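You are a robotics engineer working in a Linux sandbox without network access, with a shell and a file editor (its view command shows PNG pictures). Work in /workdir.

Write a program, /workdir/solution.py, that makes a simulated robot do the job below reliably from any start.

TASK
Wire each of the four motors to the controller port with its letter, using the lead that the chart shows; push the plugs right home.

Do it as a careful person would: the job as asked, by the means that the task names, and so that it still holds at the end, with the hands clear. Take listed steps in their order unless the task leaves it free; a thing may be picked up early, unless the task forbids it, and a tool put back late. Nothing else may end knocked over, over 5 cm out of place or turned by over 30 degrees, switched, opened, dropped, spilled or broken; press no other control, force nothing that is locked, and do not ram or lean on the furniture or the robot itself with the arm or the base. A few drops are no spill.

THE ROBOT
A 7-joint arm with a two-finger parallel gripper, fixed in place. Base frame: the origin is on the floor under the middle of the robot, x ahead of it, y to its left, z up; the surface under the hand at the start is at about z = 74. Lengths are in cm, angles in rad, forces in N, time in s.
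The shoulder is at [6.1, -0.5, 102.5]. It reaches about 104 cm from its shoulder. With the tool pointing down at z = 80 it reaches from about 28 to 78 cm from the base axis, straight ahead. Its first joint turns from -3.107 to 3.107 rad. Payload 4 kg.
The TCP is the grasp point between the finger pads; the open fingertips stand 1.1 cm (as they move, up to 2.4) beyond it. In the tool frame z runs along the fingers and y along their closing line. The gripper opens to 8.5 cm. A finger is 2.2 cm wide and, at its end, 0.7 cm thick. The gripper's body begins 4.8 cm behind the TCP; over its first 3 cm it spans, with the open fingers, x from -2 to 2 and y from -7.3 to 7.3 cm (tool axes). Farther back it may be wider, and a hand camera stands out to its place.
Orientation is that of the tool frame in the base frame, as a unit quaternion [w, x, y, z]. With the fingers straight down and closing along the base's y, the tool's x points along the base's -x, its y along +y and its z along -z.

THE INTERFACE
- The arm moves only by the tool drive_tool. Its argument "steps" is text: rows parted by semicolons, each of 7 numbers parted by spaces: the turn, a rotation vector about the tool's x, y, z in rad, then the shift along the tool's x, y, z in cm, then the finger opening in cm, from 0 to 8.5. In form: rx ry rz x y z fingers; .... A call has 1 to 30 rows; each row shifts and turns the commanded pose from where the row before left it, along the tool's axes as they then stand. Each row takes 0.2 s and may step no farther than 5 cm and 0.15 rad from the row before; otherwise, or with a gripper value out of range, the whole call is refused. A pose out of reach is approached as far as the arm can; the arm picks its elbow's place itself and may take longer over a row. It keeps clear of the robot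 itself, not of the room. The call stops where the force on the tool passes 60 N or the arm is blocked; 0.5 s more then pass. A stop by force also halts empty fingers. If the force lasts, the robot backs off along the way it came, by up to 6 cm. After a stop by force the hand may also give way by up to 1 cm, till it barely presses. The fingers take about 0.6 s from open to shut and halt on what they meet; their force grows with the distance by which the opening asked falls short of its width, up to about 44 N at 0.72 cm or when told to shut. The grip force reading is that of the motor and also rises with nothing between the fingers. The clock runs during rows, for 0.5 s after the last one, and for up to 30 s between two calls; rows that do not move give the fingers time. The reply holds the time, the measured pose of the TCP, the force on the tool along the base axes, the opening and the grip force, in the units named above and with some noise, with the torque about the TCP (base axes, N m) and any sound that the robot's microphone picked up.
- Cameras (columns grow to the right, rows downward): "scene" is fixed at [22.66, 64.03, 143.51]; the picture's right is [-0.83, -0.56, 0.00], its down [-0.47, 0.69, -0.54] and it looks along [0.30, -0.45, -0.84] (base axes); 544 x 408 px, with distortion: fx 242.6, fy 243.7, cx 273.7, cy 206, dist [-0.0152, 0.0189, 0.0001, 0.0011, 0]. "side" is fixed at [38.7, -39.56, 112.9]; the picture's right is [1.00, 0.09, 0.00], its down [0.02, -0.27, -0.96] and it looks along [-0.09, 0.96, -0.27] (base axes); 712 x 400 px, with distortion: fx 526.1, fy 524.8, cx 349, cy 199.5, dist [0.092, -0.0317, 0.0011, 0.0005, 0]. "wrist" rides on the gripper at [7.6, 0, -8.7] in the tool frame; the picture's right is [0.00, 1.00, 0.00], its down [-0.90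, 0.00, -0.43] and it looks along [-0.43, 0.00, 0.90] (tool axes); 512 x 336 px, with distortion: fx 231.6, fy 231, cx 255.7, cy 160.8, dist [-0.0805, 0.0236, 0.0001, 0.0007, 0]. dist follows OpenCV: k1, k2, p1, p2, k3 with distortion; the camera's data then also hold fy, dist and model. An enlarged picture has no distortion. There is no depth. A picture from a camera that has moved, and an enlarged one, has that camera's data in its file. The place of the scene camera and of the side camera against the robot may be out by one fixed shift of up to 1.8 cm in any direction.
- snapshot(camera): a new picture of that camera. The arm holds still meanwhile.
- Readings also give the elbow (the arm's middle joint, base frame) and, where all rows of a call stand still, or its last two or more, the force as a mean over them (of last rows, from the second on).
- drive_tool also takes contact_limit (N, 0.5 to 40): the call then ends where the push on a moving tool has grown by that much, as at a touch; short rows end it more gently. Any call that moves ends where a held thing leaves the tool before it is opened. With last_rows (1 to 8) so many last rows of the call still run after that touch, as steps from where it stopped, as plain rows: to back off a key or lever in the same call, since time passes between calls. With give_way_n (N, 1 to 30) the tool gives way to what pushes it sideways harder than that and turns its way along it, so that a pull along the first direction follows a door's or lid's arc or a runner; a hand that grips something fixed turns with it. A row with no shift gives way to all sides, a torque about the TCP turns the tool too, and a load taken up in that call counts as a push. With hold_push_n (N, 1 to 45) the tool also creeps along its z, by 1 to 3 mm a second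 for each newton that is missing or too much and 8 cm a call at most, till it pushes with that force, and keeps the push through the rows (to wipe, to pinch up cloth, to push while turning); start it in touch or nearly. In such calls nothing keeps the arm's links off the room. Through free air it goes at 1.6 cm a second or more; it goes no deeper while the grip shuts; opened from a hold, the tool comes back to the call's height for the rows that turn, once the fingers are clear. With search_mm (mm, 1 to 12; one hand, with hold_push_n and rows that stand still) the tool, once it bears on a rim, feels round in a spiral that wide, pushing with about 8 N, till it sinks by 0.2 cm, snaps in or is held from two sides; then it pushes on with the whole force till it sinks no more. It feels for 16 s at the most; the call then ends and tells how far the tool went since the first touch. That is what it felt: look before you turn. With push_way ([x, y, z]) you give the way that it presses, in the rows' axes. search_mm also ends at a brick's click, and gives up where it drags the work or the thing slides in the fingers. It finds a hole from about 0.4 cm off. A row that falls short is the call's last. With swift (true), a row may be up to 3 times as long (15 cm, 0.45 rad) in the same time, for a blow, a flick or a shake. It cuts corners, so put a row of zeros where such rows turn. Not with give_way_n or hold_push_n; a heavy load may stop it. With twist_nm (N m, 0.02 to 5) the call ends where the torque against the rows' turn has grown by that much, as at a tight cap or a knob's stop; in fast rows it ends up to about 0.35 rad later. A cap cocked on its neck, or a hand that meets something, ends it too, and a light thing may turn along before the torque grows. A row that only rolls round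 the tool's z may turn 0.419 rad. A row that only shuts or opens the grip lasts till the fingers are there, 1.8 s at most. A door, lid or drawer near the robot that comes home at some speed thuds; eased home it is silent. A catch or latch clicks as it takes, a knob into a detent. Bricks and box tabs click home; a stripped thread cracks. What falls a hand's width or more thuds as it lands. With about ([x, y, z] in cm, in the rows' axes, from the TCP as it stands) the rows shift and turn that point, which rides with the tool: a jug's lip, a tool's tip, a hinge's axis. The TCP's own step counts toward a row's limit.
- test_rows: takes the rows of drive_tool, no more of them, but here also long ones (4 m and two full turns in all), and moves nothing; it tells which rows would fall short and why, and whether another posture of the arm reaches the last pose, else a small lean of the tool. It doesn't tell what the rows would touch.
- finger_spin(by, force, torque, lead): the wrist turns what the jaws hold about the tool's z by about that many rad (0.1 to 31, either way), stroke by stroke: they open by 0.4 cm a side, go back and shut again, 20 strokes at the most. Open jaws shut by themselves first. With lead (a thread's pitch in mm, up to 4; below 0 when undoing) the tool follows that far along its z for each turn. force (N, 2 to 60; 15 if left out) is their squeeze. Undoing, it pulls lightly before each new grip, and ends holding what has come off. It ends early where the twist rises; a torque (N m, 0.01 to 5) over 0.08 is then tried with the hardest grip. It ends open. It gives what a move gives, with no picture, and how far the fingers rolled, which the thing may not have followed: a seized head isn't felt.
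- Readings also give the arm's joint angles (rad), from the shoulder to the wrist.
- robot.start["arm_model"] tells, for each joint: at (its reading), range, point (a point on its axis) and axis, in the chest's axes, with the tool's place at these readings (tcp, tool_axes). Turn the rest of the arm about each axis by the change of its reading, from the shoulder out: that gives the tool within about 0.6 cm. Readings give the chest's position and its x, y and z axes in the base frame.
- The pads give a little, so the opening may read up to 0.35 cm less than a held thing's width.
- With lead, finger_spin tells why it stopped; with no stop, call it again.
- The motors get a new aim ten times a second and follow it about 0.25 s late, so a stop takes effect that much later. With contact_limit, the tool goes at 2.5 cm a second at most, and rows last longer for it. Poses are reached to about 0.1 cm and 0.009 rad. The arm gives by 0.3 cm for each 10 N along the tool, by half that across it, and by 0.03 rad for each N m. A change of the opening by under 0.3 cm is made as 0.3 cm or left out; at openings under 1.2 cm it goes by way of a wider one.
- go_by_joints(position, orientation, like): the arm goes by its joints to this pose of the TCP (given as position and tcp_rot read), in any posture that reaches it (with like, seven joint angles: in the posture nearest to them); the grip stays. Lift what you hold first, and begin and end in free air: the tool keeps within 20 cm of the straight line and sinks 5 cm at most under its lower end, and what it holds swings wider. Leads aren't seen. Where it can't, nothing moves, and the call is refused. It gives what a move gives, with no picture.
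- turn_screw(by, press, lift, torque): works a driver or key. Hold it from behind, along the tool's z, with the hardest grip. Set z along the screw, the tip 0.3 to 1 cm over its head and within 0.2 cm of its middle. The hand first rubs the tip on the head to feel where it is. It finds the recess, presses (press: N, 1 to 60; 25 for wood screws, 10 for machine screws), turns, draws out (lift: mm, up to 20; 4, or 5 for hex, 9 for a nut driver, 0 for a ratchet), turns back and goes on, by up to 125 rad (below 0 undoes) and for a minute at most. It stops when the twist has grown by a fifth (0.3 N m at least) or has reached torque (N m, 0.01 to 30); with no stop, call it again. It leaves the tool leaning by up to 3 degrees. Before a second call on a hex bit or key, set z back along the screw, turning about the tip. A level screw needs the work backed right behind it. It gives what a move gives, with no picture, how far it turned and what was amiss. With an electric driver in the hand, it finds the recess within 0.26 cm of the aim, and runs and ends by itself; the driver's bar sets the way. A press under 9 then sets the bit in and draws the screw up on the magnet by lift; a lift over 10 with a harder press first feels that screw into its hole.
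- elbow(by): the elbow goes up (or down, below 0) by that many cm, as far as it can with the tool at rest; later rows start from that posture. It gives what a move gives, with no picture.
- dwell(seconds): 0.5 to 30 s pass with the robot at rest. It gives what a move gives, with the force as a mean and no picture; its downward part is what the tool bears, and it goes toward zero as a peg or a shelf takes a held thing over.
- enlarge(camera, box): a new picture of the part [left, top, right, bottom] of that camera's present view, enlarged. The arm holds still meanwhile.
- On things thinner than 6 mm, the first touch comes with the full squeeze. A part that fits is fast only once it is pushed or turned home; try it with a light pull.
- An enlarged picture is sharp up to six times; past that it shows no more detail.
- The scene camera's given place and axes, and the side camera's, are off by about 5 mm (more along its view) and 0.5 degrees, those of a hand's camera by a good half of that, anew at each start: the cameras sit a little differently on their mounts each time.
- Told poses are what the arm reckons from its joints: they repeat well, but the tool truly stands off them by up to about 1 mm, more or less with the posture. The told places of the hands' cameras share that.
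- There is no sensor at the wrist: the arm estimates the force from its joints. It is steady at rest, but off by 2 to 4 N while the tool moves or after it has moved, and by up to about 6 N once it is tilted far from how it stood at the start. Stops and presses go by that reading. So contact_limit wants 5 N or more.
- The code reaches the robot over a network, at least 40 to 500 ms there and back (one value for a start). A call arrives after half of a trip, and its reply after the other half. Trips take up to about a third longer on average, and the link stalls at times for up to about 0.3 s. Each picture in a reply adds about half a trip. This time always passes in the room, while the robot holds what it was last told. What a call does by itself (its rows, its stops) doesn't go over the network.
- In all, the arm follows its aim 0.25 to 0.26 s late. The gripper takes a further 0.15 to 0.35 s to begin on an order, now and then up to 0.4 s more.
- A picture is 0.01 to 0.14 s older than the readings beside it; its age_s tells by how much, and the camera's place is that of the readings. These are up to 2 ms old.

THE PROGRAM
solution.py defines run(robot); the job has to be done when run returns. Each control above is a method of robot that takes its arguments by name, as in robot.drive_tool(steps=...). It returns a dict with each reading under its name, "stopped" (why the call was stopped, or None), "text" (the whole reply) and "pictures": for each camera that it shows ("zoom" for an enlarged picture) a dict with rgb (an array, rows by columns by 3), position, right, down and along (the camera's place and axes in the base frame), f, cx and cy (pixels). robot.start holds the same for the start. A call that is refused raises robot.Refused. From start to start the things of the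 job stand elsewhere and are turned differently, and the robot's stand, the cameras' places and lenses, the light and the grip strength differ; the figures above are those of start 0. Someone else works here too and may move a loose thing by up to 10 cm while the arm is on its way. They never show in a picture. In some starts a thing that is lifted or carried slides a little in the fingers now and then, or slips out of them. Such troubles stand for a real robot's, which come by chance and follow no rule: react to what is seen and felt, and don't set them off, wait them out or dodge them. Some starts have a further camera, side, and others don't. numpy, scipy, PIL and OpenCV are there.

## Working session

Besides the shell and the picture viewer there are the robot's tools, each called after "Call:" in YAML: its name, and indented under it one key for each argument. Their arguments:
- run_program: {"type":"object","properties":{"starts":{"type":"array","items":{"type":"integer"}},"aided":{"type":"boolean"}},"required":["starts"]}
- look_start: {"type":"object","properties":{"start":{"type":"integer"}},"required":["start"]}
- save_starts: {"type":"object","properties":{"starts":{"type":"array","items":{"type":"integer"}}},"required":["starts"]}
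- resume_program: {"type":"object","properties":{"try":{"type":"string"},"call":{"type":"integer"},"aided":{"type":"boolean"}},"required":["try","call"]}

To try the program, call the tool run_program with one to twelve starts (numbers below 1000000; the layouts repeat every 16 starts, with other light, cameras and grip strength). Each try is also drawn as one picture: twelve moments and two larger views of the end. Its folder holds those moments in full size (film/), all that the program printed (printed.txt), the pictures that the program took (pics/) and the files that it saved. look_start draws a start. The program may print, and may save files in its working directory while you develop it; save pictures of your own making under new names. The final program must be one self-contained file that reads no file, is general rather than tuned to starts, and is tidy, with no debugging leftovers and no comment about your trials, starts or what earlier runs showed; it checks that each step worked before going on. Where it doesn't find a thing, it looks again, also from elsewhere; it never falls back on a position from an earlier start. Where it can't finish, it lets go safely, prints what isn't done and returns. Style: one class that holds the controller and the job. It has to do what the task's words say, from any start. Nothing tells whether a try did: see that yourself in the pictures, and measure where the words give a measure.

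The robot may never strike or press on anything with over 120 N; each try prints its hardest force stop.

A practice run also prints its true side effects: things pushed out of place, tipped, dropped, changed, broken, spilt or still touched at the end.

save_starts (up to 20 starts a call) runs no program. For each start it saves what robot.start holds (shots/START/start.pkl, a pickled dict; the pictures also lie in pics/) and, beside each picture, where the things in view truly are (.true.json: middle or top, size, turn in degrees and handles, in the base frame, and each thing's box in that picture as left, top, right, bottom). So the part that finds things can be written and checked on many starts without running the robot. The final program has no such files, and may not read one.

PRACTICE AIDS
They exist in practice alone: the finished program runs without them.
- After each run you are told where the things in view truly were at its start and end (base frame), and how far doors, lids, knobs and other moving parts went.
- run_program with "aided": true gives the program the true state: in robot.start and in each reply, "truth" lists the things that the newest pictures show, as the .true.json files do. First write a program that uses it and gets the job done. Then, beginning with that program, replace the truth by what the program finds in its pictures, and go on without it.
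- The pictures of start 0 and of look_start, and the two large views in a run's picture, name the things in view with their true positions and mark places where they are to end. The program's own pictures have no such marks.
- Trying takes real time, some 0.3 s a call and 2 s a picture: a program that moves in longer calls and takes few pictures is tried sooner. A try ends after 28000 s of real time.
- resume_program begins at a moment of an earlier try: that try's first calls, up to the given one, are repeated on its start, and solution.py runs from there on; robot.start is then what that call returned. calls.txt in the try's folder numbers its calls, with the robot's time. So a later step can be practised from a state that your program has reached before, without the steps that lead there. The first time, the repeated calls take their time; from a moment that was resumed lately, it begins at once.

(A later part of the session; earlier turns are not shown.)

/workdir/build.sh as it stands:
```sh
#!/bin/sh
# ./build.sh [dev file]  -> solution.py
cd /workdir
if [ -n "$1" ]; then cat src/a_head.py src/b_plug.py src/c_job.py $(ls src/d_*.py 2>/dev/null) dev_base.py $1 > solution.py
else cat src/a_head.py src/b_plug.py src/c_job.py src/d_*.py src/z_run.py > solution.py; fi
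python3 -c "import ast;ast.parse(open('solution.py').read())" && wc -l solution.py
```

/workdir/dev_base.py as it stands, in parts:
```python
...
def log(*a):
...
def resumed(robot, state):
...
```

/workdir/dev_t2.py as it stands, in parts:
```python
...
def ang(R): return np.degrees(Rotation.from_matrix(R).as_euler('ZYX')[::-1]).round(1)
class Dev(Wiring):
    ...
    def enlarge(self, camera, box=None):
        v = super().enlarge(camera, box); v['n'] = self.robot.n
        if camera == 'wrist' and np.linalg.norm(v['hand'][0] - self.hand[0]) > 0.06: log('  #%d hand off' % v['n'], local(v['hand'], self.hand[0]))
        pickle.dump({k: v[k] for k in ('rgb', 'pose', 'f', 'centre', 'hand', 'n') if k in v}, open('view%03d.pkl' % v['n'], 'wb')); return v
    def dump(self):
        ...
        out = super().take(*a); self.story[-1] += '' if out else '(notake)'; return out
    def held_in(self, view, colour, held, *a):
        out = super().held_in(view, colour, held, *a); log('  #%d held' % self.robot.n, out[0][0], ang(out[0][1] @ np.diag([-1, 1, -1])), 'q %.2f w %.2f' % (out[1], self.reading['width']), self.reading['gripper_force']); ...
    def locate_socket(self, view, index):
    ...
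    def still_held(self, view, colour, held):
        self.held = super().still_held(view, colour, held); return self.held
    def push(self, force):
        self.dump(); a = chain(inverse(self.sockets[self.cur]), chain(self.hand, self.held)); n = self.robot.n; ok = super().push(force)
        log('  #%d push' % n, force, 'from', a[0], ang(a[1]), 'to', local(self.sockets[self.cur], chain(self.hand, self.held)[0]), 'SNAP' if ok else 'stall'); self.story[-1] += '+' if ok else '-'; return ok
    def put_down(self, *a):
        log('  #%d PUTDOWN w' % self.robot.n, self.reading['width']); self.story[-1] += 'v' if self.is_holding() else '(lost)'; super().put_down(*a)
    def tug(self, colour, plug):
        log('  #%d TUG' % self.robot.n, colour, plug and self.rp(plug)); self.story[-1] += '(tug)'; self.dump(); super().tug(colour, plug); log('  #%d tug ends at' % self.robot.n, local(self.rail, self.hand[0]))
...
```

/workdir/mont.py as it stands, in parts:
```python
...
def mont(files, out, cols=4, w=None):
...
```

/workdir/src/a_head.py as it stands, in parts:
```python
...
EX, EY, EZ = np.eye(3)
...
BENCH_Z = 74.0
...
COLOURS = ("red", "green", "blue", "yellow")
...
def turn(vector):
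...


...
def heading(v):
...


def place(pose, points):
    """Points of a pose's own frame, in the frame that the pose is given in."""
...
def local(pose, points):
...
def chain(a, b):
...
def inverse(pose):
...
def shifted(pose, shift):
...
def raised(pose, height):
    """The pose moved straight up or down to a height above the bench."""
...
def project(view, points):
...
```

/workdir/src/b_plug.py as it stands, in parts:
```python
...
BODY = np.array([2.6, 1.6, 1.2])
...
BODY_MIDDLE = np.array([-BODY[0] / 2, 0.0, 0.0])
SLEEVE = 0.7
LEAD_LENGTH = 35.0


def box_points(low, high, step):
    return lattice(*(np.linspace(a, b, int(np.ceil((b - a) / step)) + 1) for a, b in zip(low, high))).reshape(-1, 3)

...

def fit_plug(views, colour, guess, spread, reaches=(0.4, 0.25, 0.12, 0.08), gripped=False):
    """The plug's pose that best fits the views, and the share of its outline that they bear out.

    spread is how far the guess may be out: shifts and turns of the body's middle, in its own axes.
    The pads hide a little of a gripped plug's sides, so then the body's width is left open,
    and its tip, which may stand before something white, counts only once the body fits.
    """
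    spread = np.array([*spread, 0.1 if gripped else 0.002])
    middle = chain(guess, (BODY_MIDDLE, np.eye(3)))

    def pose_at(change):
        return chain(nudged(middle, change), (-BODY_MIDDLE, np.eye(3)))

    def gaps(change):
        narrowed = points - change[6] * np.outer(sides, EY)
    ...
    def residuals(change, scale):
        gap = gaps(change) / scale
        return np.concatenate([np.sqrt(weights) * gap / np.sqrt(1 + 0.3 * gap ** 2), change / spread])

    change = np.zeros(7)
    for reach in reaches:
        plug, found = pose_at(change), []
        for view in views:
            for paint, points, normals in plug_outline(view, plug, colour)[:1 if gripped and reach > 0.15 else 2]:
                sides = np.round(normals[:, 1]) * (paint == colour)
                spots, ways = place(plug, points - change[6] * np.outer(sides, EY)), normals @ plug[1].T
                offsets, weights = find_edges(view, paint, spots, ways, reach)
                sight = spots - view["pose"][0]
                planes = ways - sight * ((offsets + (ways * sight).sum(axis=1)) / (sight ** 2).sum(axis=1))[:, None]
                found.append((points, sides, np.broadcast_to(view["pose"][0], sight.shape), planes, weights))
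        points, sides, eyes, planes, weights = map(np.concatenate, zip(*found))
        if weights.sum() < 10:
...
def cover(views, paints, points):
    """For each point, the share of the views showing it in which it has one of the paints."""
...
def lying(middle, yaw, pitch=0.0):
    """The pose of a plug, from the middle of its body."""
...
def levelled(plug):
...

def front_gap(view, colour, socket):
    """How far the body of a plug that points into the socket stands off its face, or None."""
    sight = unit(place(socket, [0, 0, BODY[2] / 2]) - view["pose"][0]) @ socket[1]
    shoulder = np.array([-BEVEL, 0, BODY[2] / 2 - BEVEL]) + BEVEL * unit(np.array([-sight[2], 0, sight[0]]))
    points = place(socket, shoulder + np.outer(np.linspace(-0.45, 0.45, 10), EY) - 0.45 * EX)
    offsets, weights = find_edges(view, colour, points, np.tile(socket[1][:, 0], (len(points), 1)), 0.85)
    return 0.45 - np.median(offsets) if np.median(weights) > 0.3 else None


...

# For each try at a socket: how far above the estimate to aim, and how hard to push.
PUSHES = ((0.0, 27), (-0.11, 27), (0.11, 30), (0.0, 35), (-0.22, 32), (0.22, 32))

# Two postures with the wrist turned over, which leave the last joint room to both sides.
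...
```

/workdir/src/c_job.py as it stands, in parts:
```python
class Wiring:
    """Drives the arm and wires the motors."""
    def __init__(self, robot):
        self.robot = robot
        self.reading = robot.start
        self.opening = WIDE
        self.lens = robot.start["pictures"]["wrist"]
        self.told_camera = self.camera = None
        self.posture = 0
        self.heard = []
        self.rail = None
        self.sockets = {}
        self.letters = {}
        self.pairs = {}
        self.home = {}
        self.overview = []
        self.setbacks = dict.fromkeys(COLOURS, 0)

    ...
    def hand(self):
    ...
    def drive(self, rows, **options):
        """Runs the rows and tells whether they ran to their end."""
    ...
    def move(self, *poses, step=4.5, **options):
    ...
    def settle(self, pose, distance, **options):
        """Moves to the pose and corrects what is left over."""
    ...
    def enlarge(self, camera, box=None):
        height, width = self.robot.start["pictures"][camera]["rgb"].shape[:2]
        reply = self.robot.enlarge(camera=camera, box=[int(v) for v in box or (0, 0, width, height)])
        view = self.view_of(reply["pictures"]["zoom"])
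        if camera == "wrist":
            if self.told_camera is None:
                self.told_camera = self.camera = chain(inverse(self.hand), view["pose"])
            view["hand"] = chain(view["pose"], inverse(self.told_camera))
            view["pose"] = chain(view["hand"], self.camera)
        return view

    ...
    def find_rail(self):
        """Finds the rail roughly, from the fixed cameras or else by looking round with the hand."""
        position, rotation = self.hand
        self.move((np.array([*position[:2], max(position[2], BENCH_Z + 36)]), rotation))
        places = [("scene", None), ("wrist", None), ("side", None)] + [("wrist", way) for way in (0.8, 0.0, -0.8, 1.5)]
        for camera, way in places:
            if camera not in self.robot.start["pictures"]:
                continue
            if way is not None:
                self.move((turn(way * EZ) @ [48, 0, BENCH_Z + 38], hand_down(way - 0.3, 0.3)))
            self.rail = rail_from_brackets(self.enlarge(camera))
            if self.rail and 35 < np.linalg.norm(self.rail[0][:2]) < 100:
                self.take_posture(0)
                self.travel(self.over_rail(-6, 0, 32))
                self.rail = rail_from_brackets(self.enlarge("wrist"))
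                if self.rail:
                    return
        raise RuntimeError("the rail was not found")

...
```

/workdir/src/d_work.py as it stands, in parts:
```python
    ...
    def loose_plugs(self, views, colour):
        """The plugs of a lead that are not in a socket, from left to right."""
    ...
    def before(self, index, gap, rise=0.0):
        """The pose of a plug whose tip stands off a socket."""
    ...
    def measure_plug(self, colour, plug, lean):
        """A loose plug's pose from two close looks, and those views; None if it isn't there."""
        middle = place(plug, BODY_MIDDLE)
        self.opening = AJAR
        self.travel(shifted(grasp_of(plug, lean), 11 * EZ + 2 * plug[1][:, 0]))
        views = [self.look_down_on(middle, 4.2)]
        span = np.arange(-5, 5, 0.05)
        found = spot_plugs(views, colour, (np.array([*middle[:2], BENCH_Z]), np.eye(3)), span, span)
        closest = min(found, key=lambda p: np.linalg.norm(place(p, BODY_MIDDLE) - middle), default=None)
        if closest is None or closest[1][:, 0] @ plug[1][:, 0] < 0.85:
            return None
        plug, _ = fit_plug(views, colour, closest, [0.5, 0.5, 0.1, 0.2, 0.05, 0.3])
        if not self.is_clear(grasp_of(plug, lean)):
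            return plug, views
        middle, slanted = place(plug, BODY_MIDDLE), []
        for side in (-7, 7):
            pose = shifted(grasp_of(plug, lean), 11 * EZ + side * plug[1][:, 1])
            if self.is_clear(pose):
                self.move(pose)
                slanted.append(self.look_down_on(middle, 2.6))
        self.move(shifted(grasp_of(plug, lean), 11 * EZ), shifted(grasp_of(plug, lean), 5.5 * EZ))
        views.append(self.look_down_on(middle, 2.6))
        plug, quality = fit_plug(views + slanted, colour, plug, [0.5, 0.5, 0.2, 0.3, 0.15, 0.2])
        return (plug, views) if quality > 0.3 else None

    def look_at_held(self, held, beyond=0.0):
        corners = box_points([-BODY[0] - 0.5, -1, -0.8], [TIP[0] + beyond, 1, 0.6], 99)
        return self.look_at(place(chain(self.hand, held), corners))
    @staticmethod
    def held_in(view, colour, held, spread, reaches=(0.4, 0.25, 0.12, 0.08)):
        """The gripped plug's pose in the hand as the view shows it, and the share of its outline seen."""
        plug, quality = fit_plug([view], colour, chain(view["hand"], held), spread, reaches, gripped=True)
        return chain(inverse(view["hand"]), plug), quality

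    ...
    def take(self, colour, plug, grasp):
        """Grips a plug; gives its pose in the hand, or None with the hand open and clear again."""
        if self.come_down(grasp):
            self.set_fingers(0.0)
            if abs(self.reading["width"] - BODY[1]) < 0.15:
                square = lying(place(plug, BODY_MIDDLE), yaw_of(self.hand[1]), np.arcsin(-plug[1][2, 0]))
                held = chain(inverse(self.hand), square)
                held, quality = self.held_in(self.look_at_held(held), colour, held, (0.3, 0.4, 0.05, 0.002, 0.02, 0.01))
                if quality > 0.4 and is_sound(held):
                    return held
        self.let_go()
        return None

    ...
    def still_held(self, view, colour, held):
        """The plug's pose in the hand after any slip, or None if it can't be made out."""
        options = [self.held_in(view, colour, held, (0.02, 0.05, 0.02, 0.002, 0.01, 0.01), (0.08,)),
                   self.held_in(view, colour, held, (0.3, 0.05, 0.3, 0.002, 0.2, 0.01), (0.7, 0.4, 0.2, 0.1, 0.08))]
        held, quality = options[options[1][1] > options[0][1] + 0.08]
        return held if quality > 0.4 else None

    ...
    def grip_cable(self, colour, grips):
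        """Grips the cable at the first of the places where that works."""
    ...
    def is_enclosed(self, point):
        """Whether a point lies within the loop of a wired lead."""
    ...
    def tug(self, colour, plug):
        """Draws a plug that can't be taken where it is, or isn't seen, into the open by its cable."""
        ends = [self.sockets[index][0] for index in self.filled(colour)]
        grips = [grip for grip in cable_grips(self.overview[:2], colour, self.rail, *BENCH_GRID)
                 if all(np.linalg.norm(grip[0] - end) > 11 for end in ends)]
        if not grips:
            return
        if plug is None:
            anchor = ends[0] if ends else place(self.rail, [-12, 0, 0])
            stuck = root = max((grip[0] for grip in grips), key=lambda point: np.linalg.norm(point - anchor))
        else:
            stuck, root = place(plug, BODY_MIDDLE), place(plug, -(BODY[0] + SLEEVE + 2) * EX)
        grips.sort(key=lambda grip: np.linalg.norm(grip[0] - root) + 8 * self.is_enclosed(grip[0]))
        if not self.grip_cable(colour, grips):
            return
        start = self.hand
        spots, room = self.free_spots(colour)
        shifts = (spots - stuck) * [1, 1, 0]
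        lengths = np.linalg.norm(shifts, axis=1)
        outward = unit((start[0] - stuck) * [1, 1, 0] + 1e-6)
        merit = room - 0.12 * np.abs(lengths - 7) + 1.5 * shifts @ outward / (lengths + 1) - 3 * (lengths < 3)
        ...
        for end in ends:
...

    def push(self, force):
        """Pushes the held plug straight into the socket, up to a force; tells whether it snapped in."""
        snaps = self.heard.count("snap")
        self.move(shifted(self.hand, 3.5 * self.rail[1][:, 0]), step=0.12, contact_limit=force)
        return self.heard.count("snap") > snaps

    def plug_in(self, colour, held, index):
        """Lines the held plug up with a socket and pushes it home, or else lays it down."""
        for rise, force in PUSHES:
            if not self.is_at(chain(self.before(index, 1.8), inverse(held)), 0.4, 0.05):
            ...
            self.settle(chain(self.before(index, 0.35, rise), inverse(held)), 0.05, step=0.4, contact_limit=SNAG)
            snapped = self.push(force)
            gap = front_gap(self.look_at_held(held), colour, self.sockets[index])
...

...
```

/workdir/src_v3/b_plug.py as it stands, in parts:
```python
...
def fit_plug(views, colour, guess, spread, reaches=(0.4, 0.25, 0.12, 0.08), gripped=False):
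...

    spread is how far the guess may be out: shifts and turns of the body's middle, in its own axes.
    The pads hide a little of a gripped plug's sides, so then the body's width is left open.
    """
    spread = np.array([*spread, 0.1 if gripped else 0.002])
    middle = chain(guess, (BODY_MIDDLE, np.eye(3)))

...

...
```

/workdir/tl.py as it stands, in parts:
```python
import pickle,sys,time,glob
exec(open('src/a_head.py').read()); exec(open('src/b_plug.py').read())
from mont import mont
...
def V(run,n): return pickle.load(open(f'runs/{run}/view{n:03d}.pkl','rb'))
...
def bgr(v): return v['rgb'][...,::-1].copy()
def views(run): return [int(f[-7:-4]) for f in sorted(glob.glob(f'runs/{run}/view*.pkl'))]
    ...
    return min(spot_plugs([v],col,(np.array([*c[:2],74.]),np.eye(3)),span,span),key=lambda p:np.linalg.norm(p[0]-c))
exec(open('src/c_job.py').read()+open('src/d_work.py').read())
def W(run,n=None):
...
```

```bash
cd /workdir && cat > dev_e2.py <<'E'
exec(open('/workdir/dev_t2.py').read().split('def run(robot)')[0])
def run(robot):
    w = resumed(robot, '022_start0/state139.pkl'); held = w.held; i = w.cur; X = w.rail[1][:, 0]
    def at(): return local(w.sockets[i], chain(w.hand, held)[0])
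    try:
        for dy, dz in ((0, -0.3), (0, 0.25), (0.28, -0.05), (-0.28, -0.05), (0.2, -0.3), (-0.2, 0.15), (0, -0.05), (0, -0.45)):
            goal = chain(shifted(w.before(i, 0.35, dz), dy * w.rail[1][:, 1]), inverse(held))
            w.settle(goal, 0.05, step=0.4, contact_limit=10); a = at(); w.heard.clear(); t = w.reading['clock']
            w.move(shifted(w.hand, 1.2 * X), step=0.12, contact_limit=6); b = at()
            w.drive([[0] * 7] * 3, hold_push_n=22, search_mm=4, push_way=(X @ w.hand[1]).tolist()); c = at(); why = w.reading['stopped']; h1 = list(w.heard)
            if not h1: w.move(shifted(w.hand, 3.5 * X), step=0.12, contact_limit=27)
            print(a, 'touch', b, 'search', c, h1, str(why)[:50], 'push', at(), w.heard, 't %.0f' % (w.reading['clock'] - t))
            w.move(shifted(w.hand, -2.5 * X), step=0.15, contact_limit=36)
            w.move(chain(w.before(i, 1.8), inverse(held)), step=0.4, contact_limit=30)
            v = w.look_at_held(held, 2.6); h, q = Wiring.held_in(v, 'green', held, (0.1, 0.05, 0.02, 0.002, 0.05, 0.01), (0.3, 0.2))
            print('    out', at(), w.heard, 'held change', local(held, h[0]), ang(held[1].T @ h[1]))
    except Exception: print(traceback.format_exc())
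E
./build.sh dev_e2.py
```

```text
1355 solution.py
```

Call:
resume_program:
  try: "022_start0"
  call: 139
  aided: true

```text
start 0: the program ran to its end; ended at 432 s after 69 calls; force stops 0; side effects: mw green lead a is still touched; picture: runs/023_start0/film.png
truly, at the start (base frame, cm): blue lead middle [25.1, 50.5, 74.3]; blue plug middle [23.8, 61.8, 74.6], turned -22.0 degrees; blue plug middle [34.0, 57.5, 74.6], turned -23.0 degrees; red lead middle [25.0, 43.7, 74.4]; red plug middle [25.3, 55.0, 74.6], turned -28.0 degrees; red plug middle [33.4, 50.4, 74.6], turned -24.0 degrees; green lead middle [36.3, 31.1, 74.3]; green plug middle [37.6, 42.4, 74.6], turned -35.0 degrees; green plug middle [46.6, 36.1, 74.6], turned -35.0 degrees; yellow lead middle [49.3, 30.0, 74.3]; yellow plug middle [57.5, 38.2, 74.6], turned -76.0 degrees; yellow plug middle [60.2, 27.6, 74.6], turned -76.0 degrees
truly, at the end (base frame, cm): blue lead middle [10.6, 62.1, 74.3]; blue plug middle [5.8, 76.4, 74.6], turned -15.0 degrees; blue plug middle [26.5, 57.8, 74.6], turned -95.0 degrees; red lead middle [30.0, 54.8, 76.1]; red plug middle [33.4, 65.2, 78.0], turned -45.0 degrees; red plug middle [40.4, 58.2, 78.0], turned -45.0 degrees; green lead middle [23.6, 54.8, 75.1]; green plug middle [25.6, 68.7, 77.8], turned -45.0 degrees; green plug middle [36.6, 45.4, 74.6], turned -114.0 degrees; yellow lead middle [49.3, 30.0, 74.3]; yellow plug middle [57.5, 38.2, 74.6], turned -76.0 degrees; yellow plug middle [60.2, 27.6, 74.6], turned -76.0 degrees; wiring chart middle [57.3, 68.0, 87.3], turned -45.0 degrees
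[-1.33 -0.02 -0.41] touch [-0.72  0.02 -0.29] search [-0.61 -0.02 -0.25] [] None push [-0.61  0.03 -0.22] [] t 23
    out [-2.76  0.03 -0.08] [] held change [-0.1   0.    0.11] [ 0.  -4.7 -0. ]
[-1.27 -0.03  0.25] touch [-0.86 -0.02  0.15] search [-0.19  0.02 -0.16] [] stopped in row 3: it sank and bears again, or is h push [ 0.04  0.02 -0.14] ['snap'] t 15
    out [-2.72  0.01 -0.06] ['snap', 'pop'] held change [-0.12  0.    0.1 ] [ 0.  -4.3 -0. ]
[-1.27  0.29 -0.03] touch [-0.86  0.29  0.03] search [ 0.05  0.03 -0.08] ['snap'] stopped in row 3: it sank and bears again, or is h push [ 0.05  0.03 -0.08] ['snap'] t 11
    out [-2.7  -0.02 -0.01] ['snap', 'pop'] held change [-0.15  0.    0.07] [-0.  -3.3 -0. ]
[-1.31 -0.31 -0.03] touch [-0.84 -0.23 -0.08] search [-0.12  0.04 -0.03] [] stopped in row 3: it sank and bears again, or is h push [ 0.04  0.05 -0.04] ['snap'] t 14
    out [-2.63 -0.06  0.08] ['snap', 'pop'] held change [-0.17  0.    0.06] [ 0.  -2.7 -0.1]
[-1.29  0.15 -0.34] touch [-0.78  0.2  -0.33] search [-0.56  0.01 -0.1 ] [] None push [-0.48  0.04 -0.07] [] t 22
    out [-2.77  0.15 -0.22] [] held change [-0.17  0.    0.06] [ 0.  -3.  -0.1]
[-1.26 -0.23  0.14] touch [-0.81 -0.2   0.11] search [ 0.1   0.   -0.01] ['snap'] stopped in row 3: it sank and bears again, or is h push [ 0.1   0.   -0.01] ['snap'] t 7
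    out [-2.71 -0.11  0.09] ['snap', 'pop'] held change [-0.19  0.    0.04] [ 0.  -2.2 -0.1]
[-1.25 -0.01 -0.11] touch [-0.79 -0.02 -0.1 ] search [-0.47  0.03 -0.07] [] None push [-0.46  0.   -0.08] [] t 22
    out [-2.79  0.03 -0.16] [] held change [-0.2   0.    0.04] [ 0.  -2.  -0.1]
[-1.22 -0.06 -0.42] touch [-0.79  0.01 -0.55] search [0.09 0.   0.05] ['snap'] stopped in row 3: it sank and bears again, or is h push [0.09 0.   0.05] ['snap'] t 12
    out [-2.75 -0.08  0.1 ] ['snap', 'pop'] held change [-0.32  0.   -0.01] [-0.  -0.2 -0. ]
```

```bash
cd /workdir && cat > dev_e2.py <<'E'
exec(open('/workdir/dev_t2.py').read().split('def run(robot)')[0])
def run(robot):
    w = resumed(robot, '022_start0/state139.pkl'); held = w.held; i = w.cur; X = w.rail[1][:, 0]
    def at(): return local(w.sockets[i], chain(w.hand, held)[0])
    def G(gap): return chain(w.before(i, gap + 1.5), inverse(held))
    try:
        r = w.robot.enlarge(camera='wrist', box=[0, 0, 100, 60]); print([k for k in r])
        w.move(G(1.8), step=0.4)
        for k in range(5):
            w.reading = w.robot.dwell(seconds=0.5); print(at()[1:], end=' ')
        print()
        for mode in ('settle', 'staged', 'once', 'staged slow'):
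            out = []
            for k in range(10):
                w.move(shifted(G(3.5), 2 * EZ), step=1.5); w.move(G(1.8), step=1.0)
                if mode == 'settle': w.settle(G(0.35), 0.05, step=0.4, contact_limit=10)
                elif mode == 'once': w.move(G(0.35), step=0.4, contact_limit=10)
                else:
                    for g in (1.2, 0.7, 0.35): w.move(G(g), step=0.4 if mode == 'staged' else 0.12, contact_limit=10)
                a = at(); w.move(shifted(w.hand, 0.6 * X), step=0.12, contact_limit=27); out.append([*a[1:], *at()[1:]])
            out = np.array(out); print(mode, 'mean', out.mean(0), 'sd', out.std(0), 'max', np.abs(out).max(0))
    except Exception: print(traceback.format_exc())
E
./build.sh dev_e2.py
```

```text
1360 solution.py
```

Call:
resume_program:
  try: "022_start0"
  call: 139
  aided: true

```text
start 0: the program ran to its end; ended at 555 s after 222 calls; force stops 0; side effects: mw green lead a is still touched; picture: runs/024_start0/film.png
truly, at the start (base frame, cm): blue lead middle [25.1, 50.5, 74.3]; blue plug middle [23.8, 61.8, 74.6], turned -22.0 degrees; blue plug middle [34.0, 57.5, 74.6], turned -23.0 degrees; red lead middle [25.0, 43.7, 74.4]; red plug middle [25.3, 55.0, 74.6], turned -28.0 degrees; red plug middle [33.4, 50.4, 74.6], turned -24.0 degrees; green lead middle [36.3, 31.1, 74.3]; green plug middle [37.6, 42.4, 74.6], turned -35.0 degrees; green plug middle [46.6, 36.1, 74.6], turned -35.0 degrees; yellow lead middle [49.3, 30.0, 74.3]; yellow plug middle [57.5, 38.2, 74.6], turned -76.0 degrees; yellow plug middle [60.2, 27.6, 74.6], turned -76.0 degrees
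truly, at the end (base frame, cm): blue lead middle [10.6, 62.1, 74.3]; blue plug middle [5.8, 76.4, 74.6], turned -15.0 degrees; blue plug middle [26.5, 57.8, 74.6], turned -94.0 degrees; red lead middle [30.0, 54.8, 76.1]; red plug middle [33.4, 65.2, 78.0], turned -45.0 degrees; red plug middle [40.4, 58.2, 78.0], turned -45.0 degrees; green lead middle [23.2, 55.2, 74.9]; green plug middle [26.2, 69.3, 77.9], turned -45.0 degrees; green plug middle [35.7, 46.2, 74.6], turned -103.0 degrees; yellow lead middle [49.3, 30.0, 74.3]; yellow plug middle [57.5, 38.2, 74.6], turned -76.0 degrees; yellow plug middle [60.2, 27.6, 74.6], turned -76.0 degrees; wiring chart middle [57.3, 68.0, 87.3], turned -45.0 degrees
['stopped', 'text', '4.57 times; it has an f, cx and cy of its own', 'truth', 'pictures']
[0.07 0.02] [0.07 0.03] [0.07 0.03] [0.07 0.03] [0.07 0.03] 
settle mean [-0.   -0.02 -0.02 -0.01] sd [0.04 0.03 0.04 0.05] max [0.1  0.08 0.06 0.08]
staged mean [0.01 0.02 0.   0.01] sd [0.05 0.05 0.05 0.05] max [0.08 0.08 0.11 0.09]
once mean [-0.01 -0.   -0.01  0.03] sd [0.06 0.05 0.05 0.06] max [0.1  0.1  0.09 0.11]
staged slow mean [-0.02  0.02 -0.01  0.02] sd [0.04 0.04 0.05 0.04] max [0.07 0.08 0.13 0.1 ]
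```

```bash
cd /workdir && cat > ed.py <<'E'
def sub(f, a, b):
    s = open(f).read(); assert s.count(a) == 1, (f, a, s.count(a)); open(f, 'w').write(s.replace(a, b))
A, B, C, D = ('src/' + n for n in ('a_head.py', 'b_plug.py', 'c_job.py', 'd_work.py'))
E
python3 - <<'E'
from ed import *
sub(C, """            if self.told_camera is None:
                self.told_camera = self.camera = chain(inverse(self.hand), view["pose"])
""", "")
sub(C, """        self.told_camera = self.camera = None
""", """        self.told_camera = self.camera = (np.zeros(3), np.eye(3))
""")
sub(C, """        places = [("scene", None)""", """        self.reading = self.robot.dwell(seconds=1)
        self.told_camera = self.camera = chain(inverse(self.hand), self.enlarge("wrist")["pose"])
        places = [("scene", None)""")
sub(C, """        self.setbacks = dict""", """        self.tugged = []
        self.setbacks = dict""")
sub(B, """reaches=(0.4, 0.25, 0.12, 0.08), gripped=False):""", """reaches=REACHES, gripped=False, tip_within=1.0):""")
sub(B, """    The pads hide a little of a gripped plug's sides, so then the body's width is left open,
    and its tip, which may stand before something white, counts only once the body fits.
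""", """    The pads hide a little of a gripped plug's sides, so then the body's width is left open.
    The tip's edges count only in the passes that look no farther than tip_within.
""")
sub(B, "[:1 if gripped and reach > 0.15 else 2]:", "[:1 + (reach <= tip_within)]:")
sub(B, """LEAD_LENGTH = 35.0
""", """LEAD_LENGTH = 35.0

# How far from the expected outline its edges are looked for, pass by pass.
REACHES = (0.4, 0.25, 0.12, 0.08)
""")
sub(B, """def front_gap(""", '''def follow_cable(views, colour, plug):
    """Points half a cm apart along the cable behind a plug, found by keeping to its course."""
    path = [raised(chain(plug, (-(BODY[0] + SLEEVE) * EX, np.eye(3))), 0.3)[0]]
    course, bends = heading(-plug[1][:, 0]), np.radians(np.arange(-45, 46, 5))
    for _ in range(32):
        ways = turn(np.outer(course + bends, EZ))[:, :, 0]
        ahead = path[-1] + ways[:, None] * np.arange(0.3, 1.5, 0.1)[:, None]
        scores = (cover(views, [colour], ahead) + 0.5 * cover(views, COLOURS, ahead)).mean(axis=1) - 0.5 * bends ** 2
        if scores.max() < 0.2:
            break
        course += bends[scores.argmax()]
        path.append(path[-1] + 0.5 * ways[scores.argmax()])
    return np.array(path)


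def front_gap(''')
sub(B, """# For each try at a socket: how far above the estimate to aim, and how hard to push.
PUSHES = ((0.0, 27), (-0.11, 27), (0.11, 30), (0.0, 35), (-0.22, 32), (0.22, 32))
""", """# For each try at a socket: how far above the estimate to aim, how hard to push, and whether to feel round first.
PUSHES = ((0.0, 27, False), (0.03, 30, False), (0.15, 30, True), (-0.12, 35, False), (0.3, 33, True), (-0.2, 33, True))
""")
sub(D, """        plug, quality = fit_plug(views + slanted, colour, plug, [0.5, 0.5, 0.2, 0.3, 0.15, 0.2])
""", """        plug, quality = fit_plug(views + slanted, colour, plug, [0.5, 0.5, 0.2, 0.3, 0.15, 0.2])
        x, y, z = place(plug, BODY_MIDDLE)
        if z < BENCH_Z + BODY[2] / 2 + 0.18 and abs(plug[1][2, 0]) < 0.05:
            plug = lying(np.array([x, y, BENCH_Z + BODY[2] / 2]), heading(plug[1][:, 0]))
""")
sub(D, """    def held_in(view, colour, held, spread, reaches=(0.4, 0.25, 0.12, 0.08)):""", """    def held_in(view, colour, held, spread, reaches=REACHES, tip_within=0.0):""")
sub(D, "spread, reaches, gripped=True)", "spread, reaches, True, tip_within)")
sub(D, """                held, quality = self.held_in(self.look_at_held(held), colour, held, (0.3, 0.4, 0.05, 0.002, 0.02, 0.01))
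""", """                spread = 0.3, 0.4, 0.03, 0.002, 0.015, 0.005
                held, quality = self.held_in(self.look_at_held(held), colour, held, spread, tip_within=0.15)
""")
sub(D, """(0.02, 0.05, 0.02, 0.002, 0.01, 0.01), (0.08,)),
                   self.held_in(view, colour, held, (0.3, 0.05, 0.3, 0.002, 0.2, 0.01), (0.7, 0.4, 0.2, 0.1, 0.08))]""", """(0.02, 0.02, 0.005, 0.002, 0.005, 0.002), (0.08,)),
                   self.held_in(view, colour, held, (0.2, 0.02, 0.2, 0.002, 0.1, 0.002), (0.7, *REACHES))]""")
sub(D, """            stuck = root = max((grip[0] for grip in grips), key=lambda point: np.linalg.norm(point - anchor))
        else:
            stuck, root = place(plug, BODY_MIDDLE), place(plug, -(BODY[0] + SLEEVE + 2) * EX)
        grips.sort(key=lambda grip: np.linalg.norm(grip[0] - root) + 8 * self.is_enclosed(grip[0]))
        if not self.grip_cable(colour, grips):
            return
        start = self.hand
""", """            stuck = max((grip[0] for grip in grips), key=lambda point: np.linalg.norm(point - anchor))
            path = stuck[None]
        else:
            stuck, path = place(plug, BODY_MIDDLE), follow_cable(self.overview[:2], colour, plug)

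        def drawback(grip):
            away = np.linalg.norm(path - grip[0], axis=1)
            along = 0.5 * abs(away.argmin() - 4) if away.min() < 0.5 else 16 + away.min()
            repeats = sum(np.linalg.norm((point - grip[0])[:2]) < 2.5 for point in self.tugged)
            return along + 8 * self.is_enclosed(grip[0]) + 8 * repeats

        if not self.grip_cable(colour, sorted(grips, key=drawback)):
            return
        start = self.hand
        self.tugged.append(start[0])
""")
sub(D, '''    def push(self, force):
        """Pushes the held plug straight into the socket, up to a force; tells whether it snapped in."""
        snaps = self.heard.count("snap")
        self.move(shifted(self.hand, 3.5 * self.rail[1][:, 0]), step=0.12, contact_limit=force)
''', '''    def push(self, force, feel):
        """Pushes the held plug straight into the socket, up to a force; tells whether it snapped in."""
        snaps, inward = self.heard.count("snap"), self.rail[1][:, 0]
        if feel:
            self.move(shifted(self.hand, 1.2 * inward), step=0.12, contact_limit=6)
            self.drive([np.zeros(7)] * 3, hold_push_n=22, search_mm=4, push_way=(inward @ self.hand[1]).tolist())
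        if self.heard.count("snap") == snaps:
            self.move(shifted(self.hand, 3.5 * inward), step=0.12, contact_limit=force)
''')
sub(D, "for rise, force in PUSHES:", "for rise, force, feel in PUSHES:")
sub(D, "snapped = self.push(force)", "snapped = self.push(force, feel)")
sub('dev_t2.py', "def push(self, force):", "def push(self, force, feel):")
sub('dev_t2.py', "super().push(force)", "super().push(force, feel)")
sub('dev_t2.py', "def held_in(self, view, colour, held, *a):\n        out = super().held_in(view, colour, held, *a);", "def held_in(self, view, colour, held, *a, **k):\n        out = super().held_in(view, colour, held, *a, **k);")
sub('dev_t2.py', """        if camera == 'wrist' and np.linalg.norm(v['hand'][0] - self.hand[0]) > 0.06: log('  #%d hand off' % v['n'], local(v['hand'], self.hand[0]))
""", "")
sub('dev_t2.py', "self.held = super().still_held(view, colour, held); return self.held", """self.held = super().still_held(view, colour, held)
        if self.held is None or np.linalg.norm(self.held[0] - held[0]) > 0.06: self.story[-1] += '(slip)'; log('  SLIP', self.held and local(held, self.held[0]), self.held and ang(held[1].T @ self.held[1]), self.true_plug(colour, self.held or held))
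        return self.held
    def true_plug(self, colour, held):
        t = self.robot.truth or []; t = t['things'] if isinstance(t, dict) else t; p = chain(self.hand, held)
        t = [o for o in t if o['name'] == colour + ' plug' and np.linalg.norm(o['centre'] - p[0]) < 4]
        return [(local(p, o['centre']), o.get('tilt')) for o in t]""")
E
cat > t_f.py <<'E'
exec(open('tl.py').read())
ims=[]
for run,n in (('022_start0',237),('022_start0',60),('022_start3',60),('021_start7',34),('021_start12',34),('021_start12',187)):
    w=W(run,n); vs=[k for k in views(run) if k<=n][-2:]; vv=[V(run,k) for k in vs]; im=[bgr(v) for v in vv]
    for c in COLOURS:
        for p in w.loose_plugs(vv,c):
            path=follow_cable(vv,c,p)
            for v,i in zip(vv,im):
                for u in project(v,path): cv2.circle(i,np.int32(u.round()),1,(255,0,255) if c!='red' else (255,255,255),-1)
    ims+=[i[:260] for i in im]
mont(ims,'v/a.png',4)
E
python3 t_f.py
```

```text
(no output)
```

View /workdir/v/a.png

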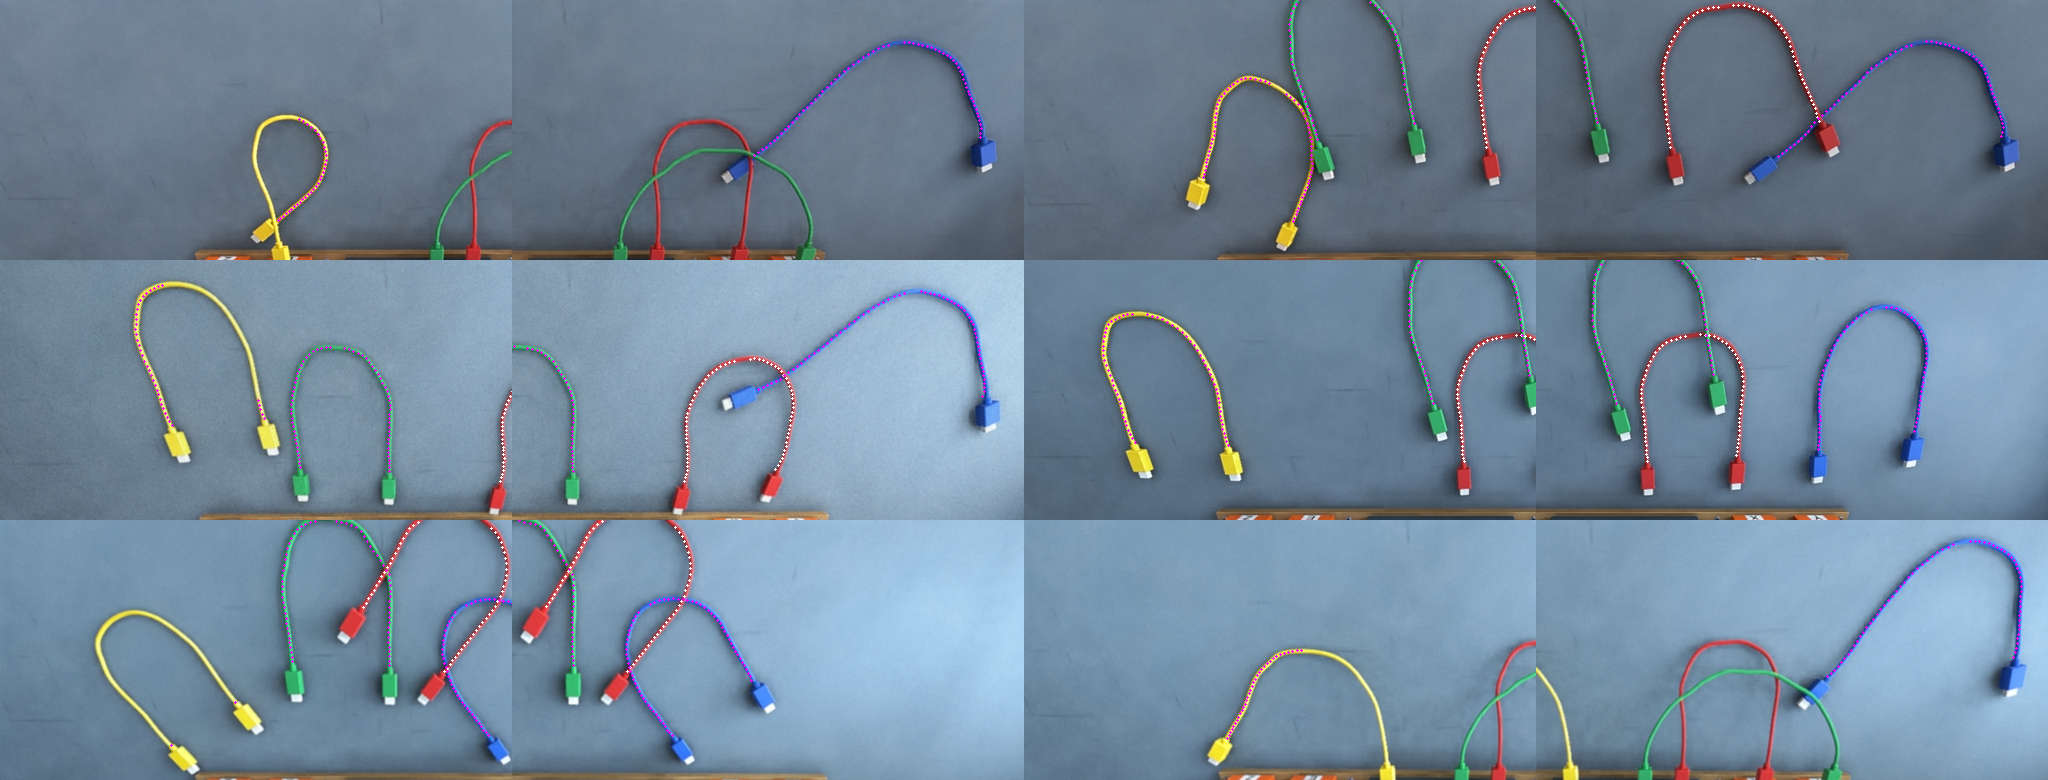

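```bash
cd /workdir && python3 - <<'E'
from ed import *
sub(B, """    path = [raised(chain(plug, (-(BODY[0] + SLEEVE) * EX, np.eye(3))), 0.3)[0]]
""", """    roots = place(raised(levelled(plug), 0.3), box_points([-4.4, -1, 0], [-3.8, 1, 0], 0.1))
    weights = cover(views, [colour], roots) + 1e-6
    path = [weights @ roots / weights.sum()]
""")
sub(D, "along = 0.5 * abs(away.argmin() - 4) if", "along = 0.5 * abs(away.argmin() - 2) if")
E
cat > t_f2.py <<'E'
exec(open('tl.py').read())
for run,n in (('022_start0',237),('022_start0',60),('022_start3',60),('021_start7',34),('021_start12',34),('021_start12',187)):
    w=W(run,n); vs=[k for k in views(run) if k<=n][-2:]; vv=[V(run,k) for k in vs]
    print([(c[0],len(follow_cable(vv,c,p))) for c in COLOURS for p in w.loose_plugs(vv,c)])
E
python3 t_f2.py; ./build.sh dev_t2.py
```

```text
[('b', 33), ('b', 33), ('y', 33)]
[('r', 33), ('r', 33), ('g', 24), ('g', 26), ('b', 33), ('b', 33), ('y', 33), ('y', 33)]
[('r', 33), ('r', 33), ('g', 33), ('g', 33), ('b', 33), ('b', 33), ('y', 4), ('y', 33)]
[('r', 33), ('r', 33), ('g', 22), ('g', 27), ('b', 33), ('b', 33), ('y', 33), ('y', 33)]
[('r', 33), ('r', 19), ('g', 33), ('g', 33), ('b', 33), ('b', 33), ('y', 5), ('y', 1)]
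[('b', 33), ('b', 33), ('y', 33)]
1439 solution.py
```

Call:
run_program:
  starts: [1,2,4,5,6,8]
  aided: true

```text
start 1: the program ran to its end; ended at 474 s after 275 calls; force stops 0; side effects: none; picture: runs/025_start1/film.png
truly, at the start (base frame, cm): blue lead middle [16.5, 64.6, 74.3]; blue plug middle [25.6, 71.4, 74.6], turned -82.0 degrees; blue plug middle [27.1, 60.5, 74.6], turned -82.0 degrees; red lead middle [37.9, 39.0, 74.3]; red plug middle [34.8, 50.0, 74.6], turned -14.0 degrees; red plug middle [45.5, 47.4, 74.6], turned -14.0 degrees; green lead middle [42.7, 24.5, 74.3]; green plug middle [46.3, 35.2, 74.6], turned -48.0 degrees; green plug middle [53.7, 27.1, 74.6], turned -48.0 degrees; yellow lead middle [61.4, 7.2, 74.3]; yellow plug middle [58.0, 18.0, 74.6], turned -11.0 degrees; yellow plug middle [68.8, 15.9, 74.6], turned -11.0 degrees
truly, at the end (base frame, cm): blue lead middle [55.5, 31.1, 76.7]; blue plug middle [53.7, 44.9, 78.0], turned -44.0 degrees; blue plug middle [69.4, 29.1, 78.0], turned -45.0 degrees; red lead middle [37.1, 47.8, 76.0]; red plug middle [40.4, 58.1, 78.0], turned -45.0 degrees; red plug middle [47.4, 51.1, 78.0], turned -45.0 degrees; green lead middle [36.7, 49.9, 76.7]; green plug middle [34.8, 63.8, 78.0], turned -44.0 degrees; green plug middle [50.6, 48.0, 78.0], turned -45.0 degrees; yellow lead middle [53.5, 31.4, 76.0]; yellow plug middle [56.8, 41.8, 78.0], turned -45.0 degrees; yellow plug middle [63.8, 34.8, 78.0], turned -45.0 degrees; wiring chart middle [75.5, 56.0, 87.3], turned -49.0 degrees
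P r1+ r2+ g0+ g3+ y5+ y6+ b4^+ b7+ I

start 2: the program ran to its end; ended at 550 s after 335 calls; force stops 0; side effects: none; picture: runs/025_start2/film.png
truly, at the start (base frame, cm): blue lead middle [29.8, 40.5, 74.4]; blue plug middle [35.2, 50.9, 74.6], turned -57.0 degrees; blue plug middle [41.6, 40.0, 74.6], turned -63.0 degrees; red lead middle [39.2, 33.4, 74.3]; red plug middle [37.5, 44.9, 74.6], turned -20.0 degrees; red plug middle [47.9, 40.6, 74.6], turned -22.0 degrees; green lead middle [47.5, 18.8, 74.4]; green plug middle [49.4, 30.0, 74.6], turned -39.0 degrees; green plug middle [58.0, 23.1, 74.6], turned -39.0 degrees; yellow lead middle [54.0, 18.7, 74.3]; yellow plug middle [57.1, 29.7, 74.6], turned -45.0 degrees; yellow plug middle [64.9, 21.9, 74.6], turned -45.0 degrees
truly, at the end (base frame, cm): blue lead middle [56.0, 23.6, 76.6]; blue plug middle [53.7, 37.8, 78.0], turned -45.0 degrees; blue plug middle [69.4, 22.0, 78.0], turned -45.0 degrees; red lead middle [35.0, 43.9, 78.5]; red plug middle [40.4, 51.0, 78.1], turned -45.0 degrees; red plug middle [47.3, 44.1, 78.0], turned -49.0 degrees; green lead middle [36.6, 42.7, 78.4]; green plug middle [34.8, 56.7, 78.0], turned -44.0 degrees; green plug middle [50.5, 40.9, 78.0], turned -46.0 degrees; yellow lead middle [53.6, 24.3, 75.9]; yellow plug middle [56.8, 34.7, 78.0], turned -45.0 degrees; yellow plug middle [63.8, 27.7, 78.0], turned -45.0 degrees; wiring chart middle [66.1, 54.6, 87.3], turned -47.0 degrees
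P b>v r1+ r2+ g0+ g3~(notake)(tug)! y6+ y5+ g3+ b4^+ b7+ I

start 4: the program ran to its end; ended at 576 s after 313 calls; force stops 0; side effects: none; picture: runs/025_start4/film.png
truly, at the start (base frame, cm): blue lead middle [20.7, 57.5, 74.3]; blue plug middle [20.2, 68.9, 74.6], turned -26.0 degrees; blue plug middle [30.1, 64.0, 74.6], turned -26.0 degrees; red lead middle [40.7, 37.4, 74.3]; red plug middle [43.3, 48.4, 74.6], turned -42.0 degrees; red plug middle [51.4, 41.0, 74.6], turned -42.0 degrees; green lead middle [35.6, 28.9, 74.3]; green plug middle [38.1, 40.0, 74.6], turned -42.0 degrees; green plug middle [46.3, 32.7, 74.6], turned -41.0 degrees; yellow lead middle [57.8, 22.3, 74.3]; yellow plug middle [66.1, 30.1, 74.6], turned -76.0 degrees; yellow plug middle [68.8, 19.5, 74.6], turned -76.0 degrees
truly, at the end (base frame, cm): blue lead middle [51.9, 35.2, 75.9]; blue plug middle [50.1, 48.4, 78.0], turned -44.0 degrees; blue plug middle [65.9, 32.7, 78.0], turned -45.0 degrees; red lead middle [33.6, 51.3, 76.0]; red plug middle [36.9, 61.7, 78.0], turned -45.0 degrees; red plug middle [43.9, 54.7, 78.0], turned -45.0 degrees; green lead middle [33.2, 53.4, 76.7]; green plug middle [31.3, 67.3, 78.0], turned -44.0 degrees; green plug middle [47.0, 51.6, 78.0], turned -45.0 degrees; yellow lead middle [49.6, 37.0, 77.4]; yellow plug middle [53.2, 45.3, 78.0], turned 135.0 degrees; yellow plug middle [60.2, 38.3, 78.0], turned -45.0 degrees; wiring chart middle [65.3, 70.9, 87.3], turned -47.0 degrees
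P r1+ r2+ g0~+ g3+ y6+ y5(noplan)(tug)! y5(noplan)(tug)! y5+ b4^+ b7+ I

start 5: the program ran to its end; ended at 475 s after 304 calls; force stops 0; side effects: none; picture: runs/025_start5/film.png
truly, at the start (base frame, cm): blue lead middle [11.8, 54.4, 74.3]; blue plug middle [12.8, 65.7, 74.6], turned -34.0 degrees; blue plug middle [21.9, 59.6, 74.6], turned -34.0 degrees; red lead middle [30.4, 42.7, 74.3]; red plug middle [29.8, 53.4, 74.6], turned -20.0 degrees; red plug middle [40.1, 49.6, 74.6], turned -20.0 degrees; green lead middle [35.8, 27.6, 74.4]; green plug middle [35.5, 39.1, 74.6], turned -28.0 degrees; green plug middle [45.4, 33.5, 74.6], turned -27.0 degrees; yellow lead middle [45.4, 28.0, 74.3]; yellow plug middle [43.6, 39.1, 74.6], turned -21.0 degrees; yellow plug middle [54.0, 35.5, 74.6], turned -20.0 degrees
truly, at the end (base frame, cm): blue lead middle [44.9, 34.7, 76.6]; blue plug middle [43.1, 48.4, 78.0], turned -45.0 degrees; blue plug middle [58.8, 32.7, 78.0], turned -45.0 degrees; red lead middle [25.6, 52.2, 76.0]; red plug middle [29.8, 61.7, 78.0], turned -45.0 degrees; red plug middle [36.8, 54.7, 78.0], turned -45.0 degrees; green lead middle [26.1, 53.4, 76.7]; green plug middle [24.2, 67.3, 78.0], turned -44.0 degrees; green plug middle [39.9, 51.6, 78.0], turned -45.0 degrees; yellow lead middle [42.9, 34.9, 75.9]; yellow plug middle [46.2, 45.3, 78.0], turned -45.0 degrees; yellow plug middle [53.2, 38.3, 78.0], turned -45.0 degrees; wiring chart middle [56.5, 69.0, 87.3], turned -32.0 degrees
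P r1+ r2+ g0+ g3~(notake)(tug)! y6+ y5+ g3+ b4^+ b7+ I

start 6: the program ran to its end; ended at 500 s after 284 calls; force stops 0; side effects: none; picture: runs/025_start6/film.png
truly, at the start (base frame, cm): blue lead middle [41.4, 26.8, 74.3]; blue plug middle [50.9, 33.1, 74.6], turned -85.0 degrees; blue plug middle [51.8, 22.1, 74.6], turned -85.0 degrees; red lead middle [35.0, 11.3, 74.3]; red plug middle [44.1, 18.1, 74.6], turned -83.0 degrees; red plug middle [45.6, 7.2, 74.6], turned -83.0 degrees; green lead middle [37.1, -9.3, 74.3]; green plug middle [46.4, -3.0, 74.6], turned -83.0 degrees; green plug middle [47.7, -13.9, 74.6], turned -83.0 degrees; yellow lead middle [29.8, -21.3, 74.3]; yellow plug middle [39.6, -15.7, 74.6], turned -90.0 degrees; yellow plug middle [39.7, -26.7, 74.6], turned -90.0 degrees; wiring chart middle [84.2, 1.3, 87.3], turned -87.0 degrees
truly, at the end (base frame, cm): blue lead middle [46.4, -12.4, 76.2]; blue plug middle [54.7, -1.2, 78.0], turned -89.0 degrees; blue plug middle [54.7, -23.5, 78.0], turned -90.0 degrees; red lead middle [45.0, 12.6, 76.0]; red plug middle [54.7, 17.5, 78.0], turned -90.0 degrees; red plug middle [54.7, 7.6, 78.0], turned -90.0 degrees; green lead middle [46.4, 14.5, 76.2]; green plug middle [54.7, 25.5, 78.0], turned -90.0 degrees; green plug middle [54.7, 3.2, 78.0], turned -90.0 degrees; yellow lead middle [45.9, -12.6, 76.2]; yellow plug middle [54.7, -5.6, 78.0], turned -90.0 degrees; yellow plug middle [54.7, -15.5, 78.0], turned -90.0 degrees; wiring chart middle [84.2, 1.3, 87.3], turned -87.0 degrees
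P r2+ r1+ g0+ g3+ y5+ y6+ b4^+ b7+ I

start 8: the program ran to its end; ended at 446 s after 273 calls; force stops 0; side effects: none; picture: runs/025_start8/film.png
truly, at the start (base frame, cm): blue lead middle [11.4, 63.8, 74.3]; blue plug middle [19.5, 71.9, 74.6], turned -74.0 degrees; blue plug middle [22.5, 61.3, 74.6], turned -74.0 degrees; red lead middle [31.4, 49.1, 74.3]; red plug middle [31.7, 60.4, 74.6], turned -31.0 degrees; red plug middle [41.2, 54.8, 74.6], turned -31.0 degrees; green lead middle [37.0, 37.3, 74.3]; green plug middle [41.2, 47.8, 74.6], turned -51.0 degrees; green plug middle [48.1, 39.3, 74.6], turned -51.0 degrees; yellow lead middle [55.5, 21.2, 74.3]; yellow plug middle [60.7, 31.3, 74.6], turned -56.0 degrees; yellow plug middle [66.8, 22.1, 74.6], turned -56.0 degrees
truly, at the end (base frame, cm): blue lead middle [48.5, 38.1, 76.7]; blue plug middle [46.6, 51.9, 78.0], turned -44.0 degrees; blue plug middle [62.4, 36.2, 78.0], turned -45.0 degrees; red lead middle [30.0, 54.9, 76.0]; red plug middle [33.4, 65.2, 78.0], turned -45.0 degrees; red plug middle [40.4, 58.2, 78.0], turned -45.0 degrees; green lead middle [29.6, 57.0, 76.7]; green plug middle [27.7, 70.8, 78.0], turned -44.0 degrees; green plug middle [43.5, 55.1, 78.0], turned -45.0 degrees; yellow lead middle [46.4, 38.5, 76.0]; yellow plug middle [49.7, 48.9, 78.0], turned -45.0 degrees; yellow plug middle [56.7, 41.8, 78.0], turned -45.0 degrees; wiring chart middle [64.5, 62.8, 87.3], turned -43.0 degrees
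P r1+ r2+ g0+ g3+ y5+ y6+ b4^+ b7+ I
```

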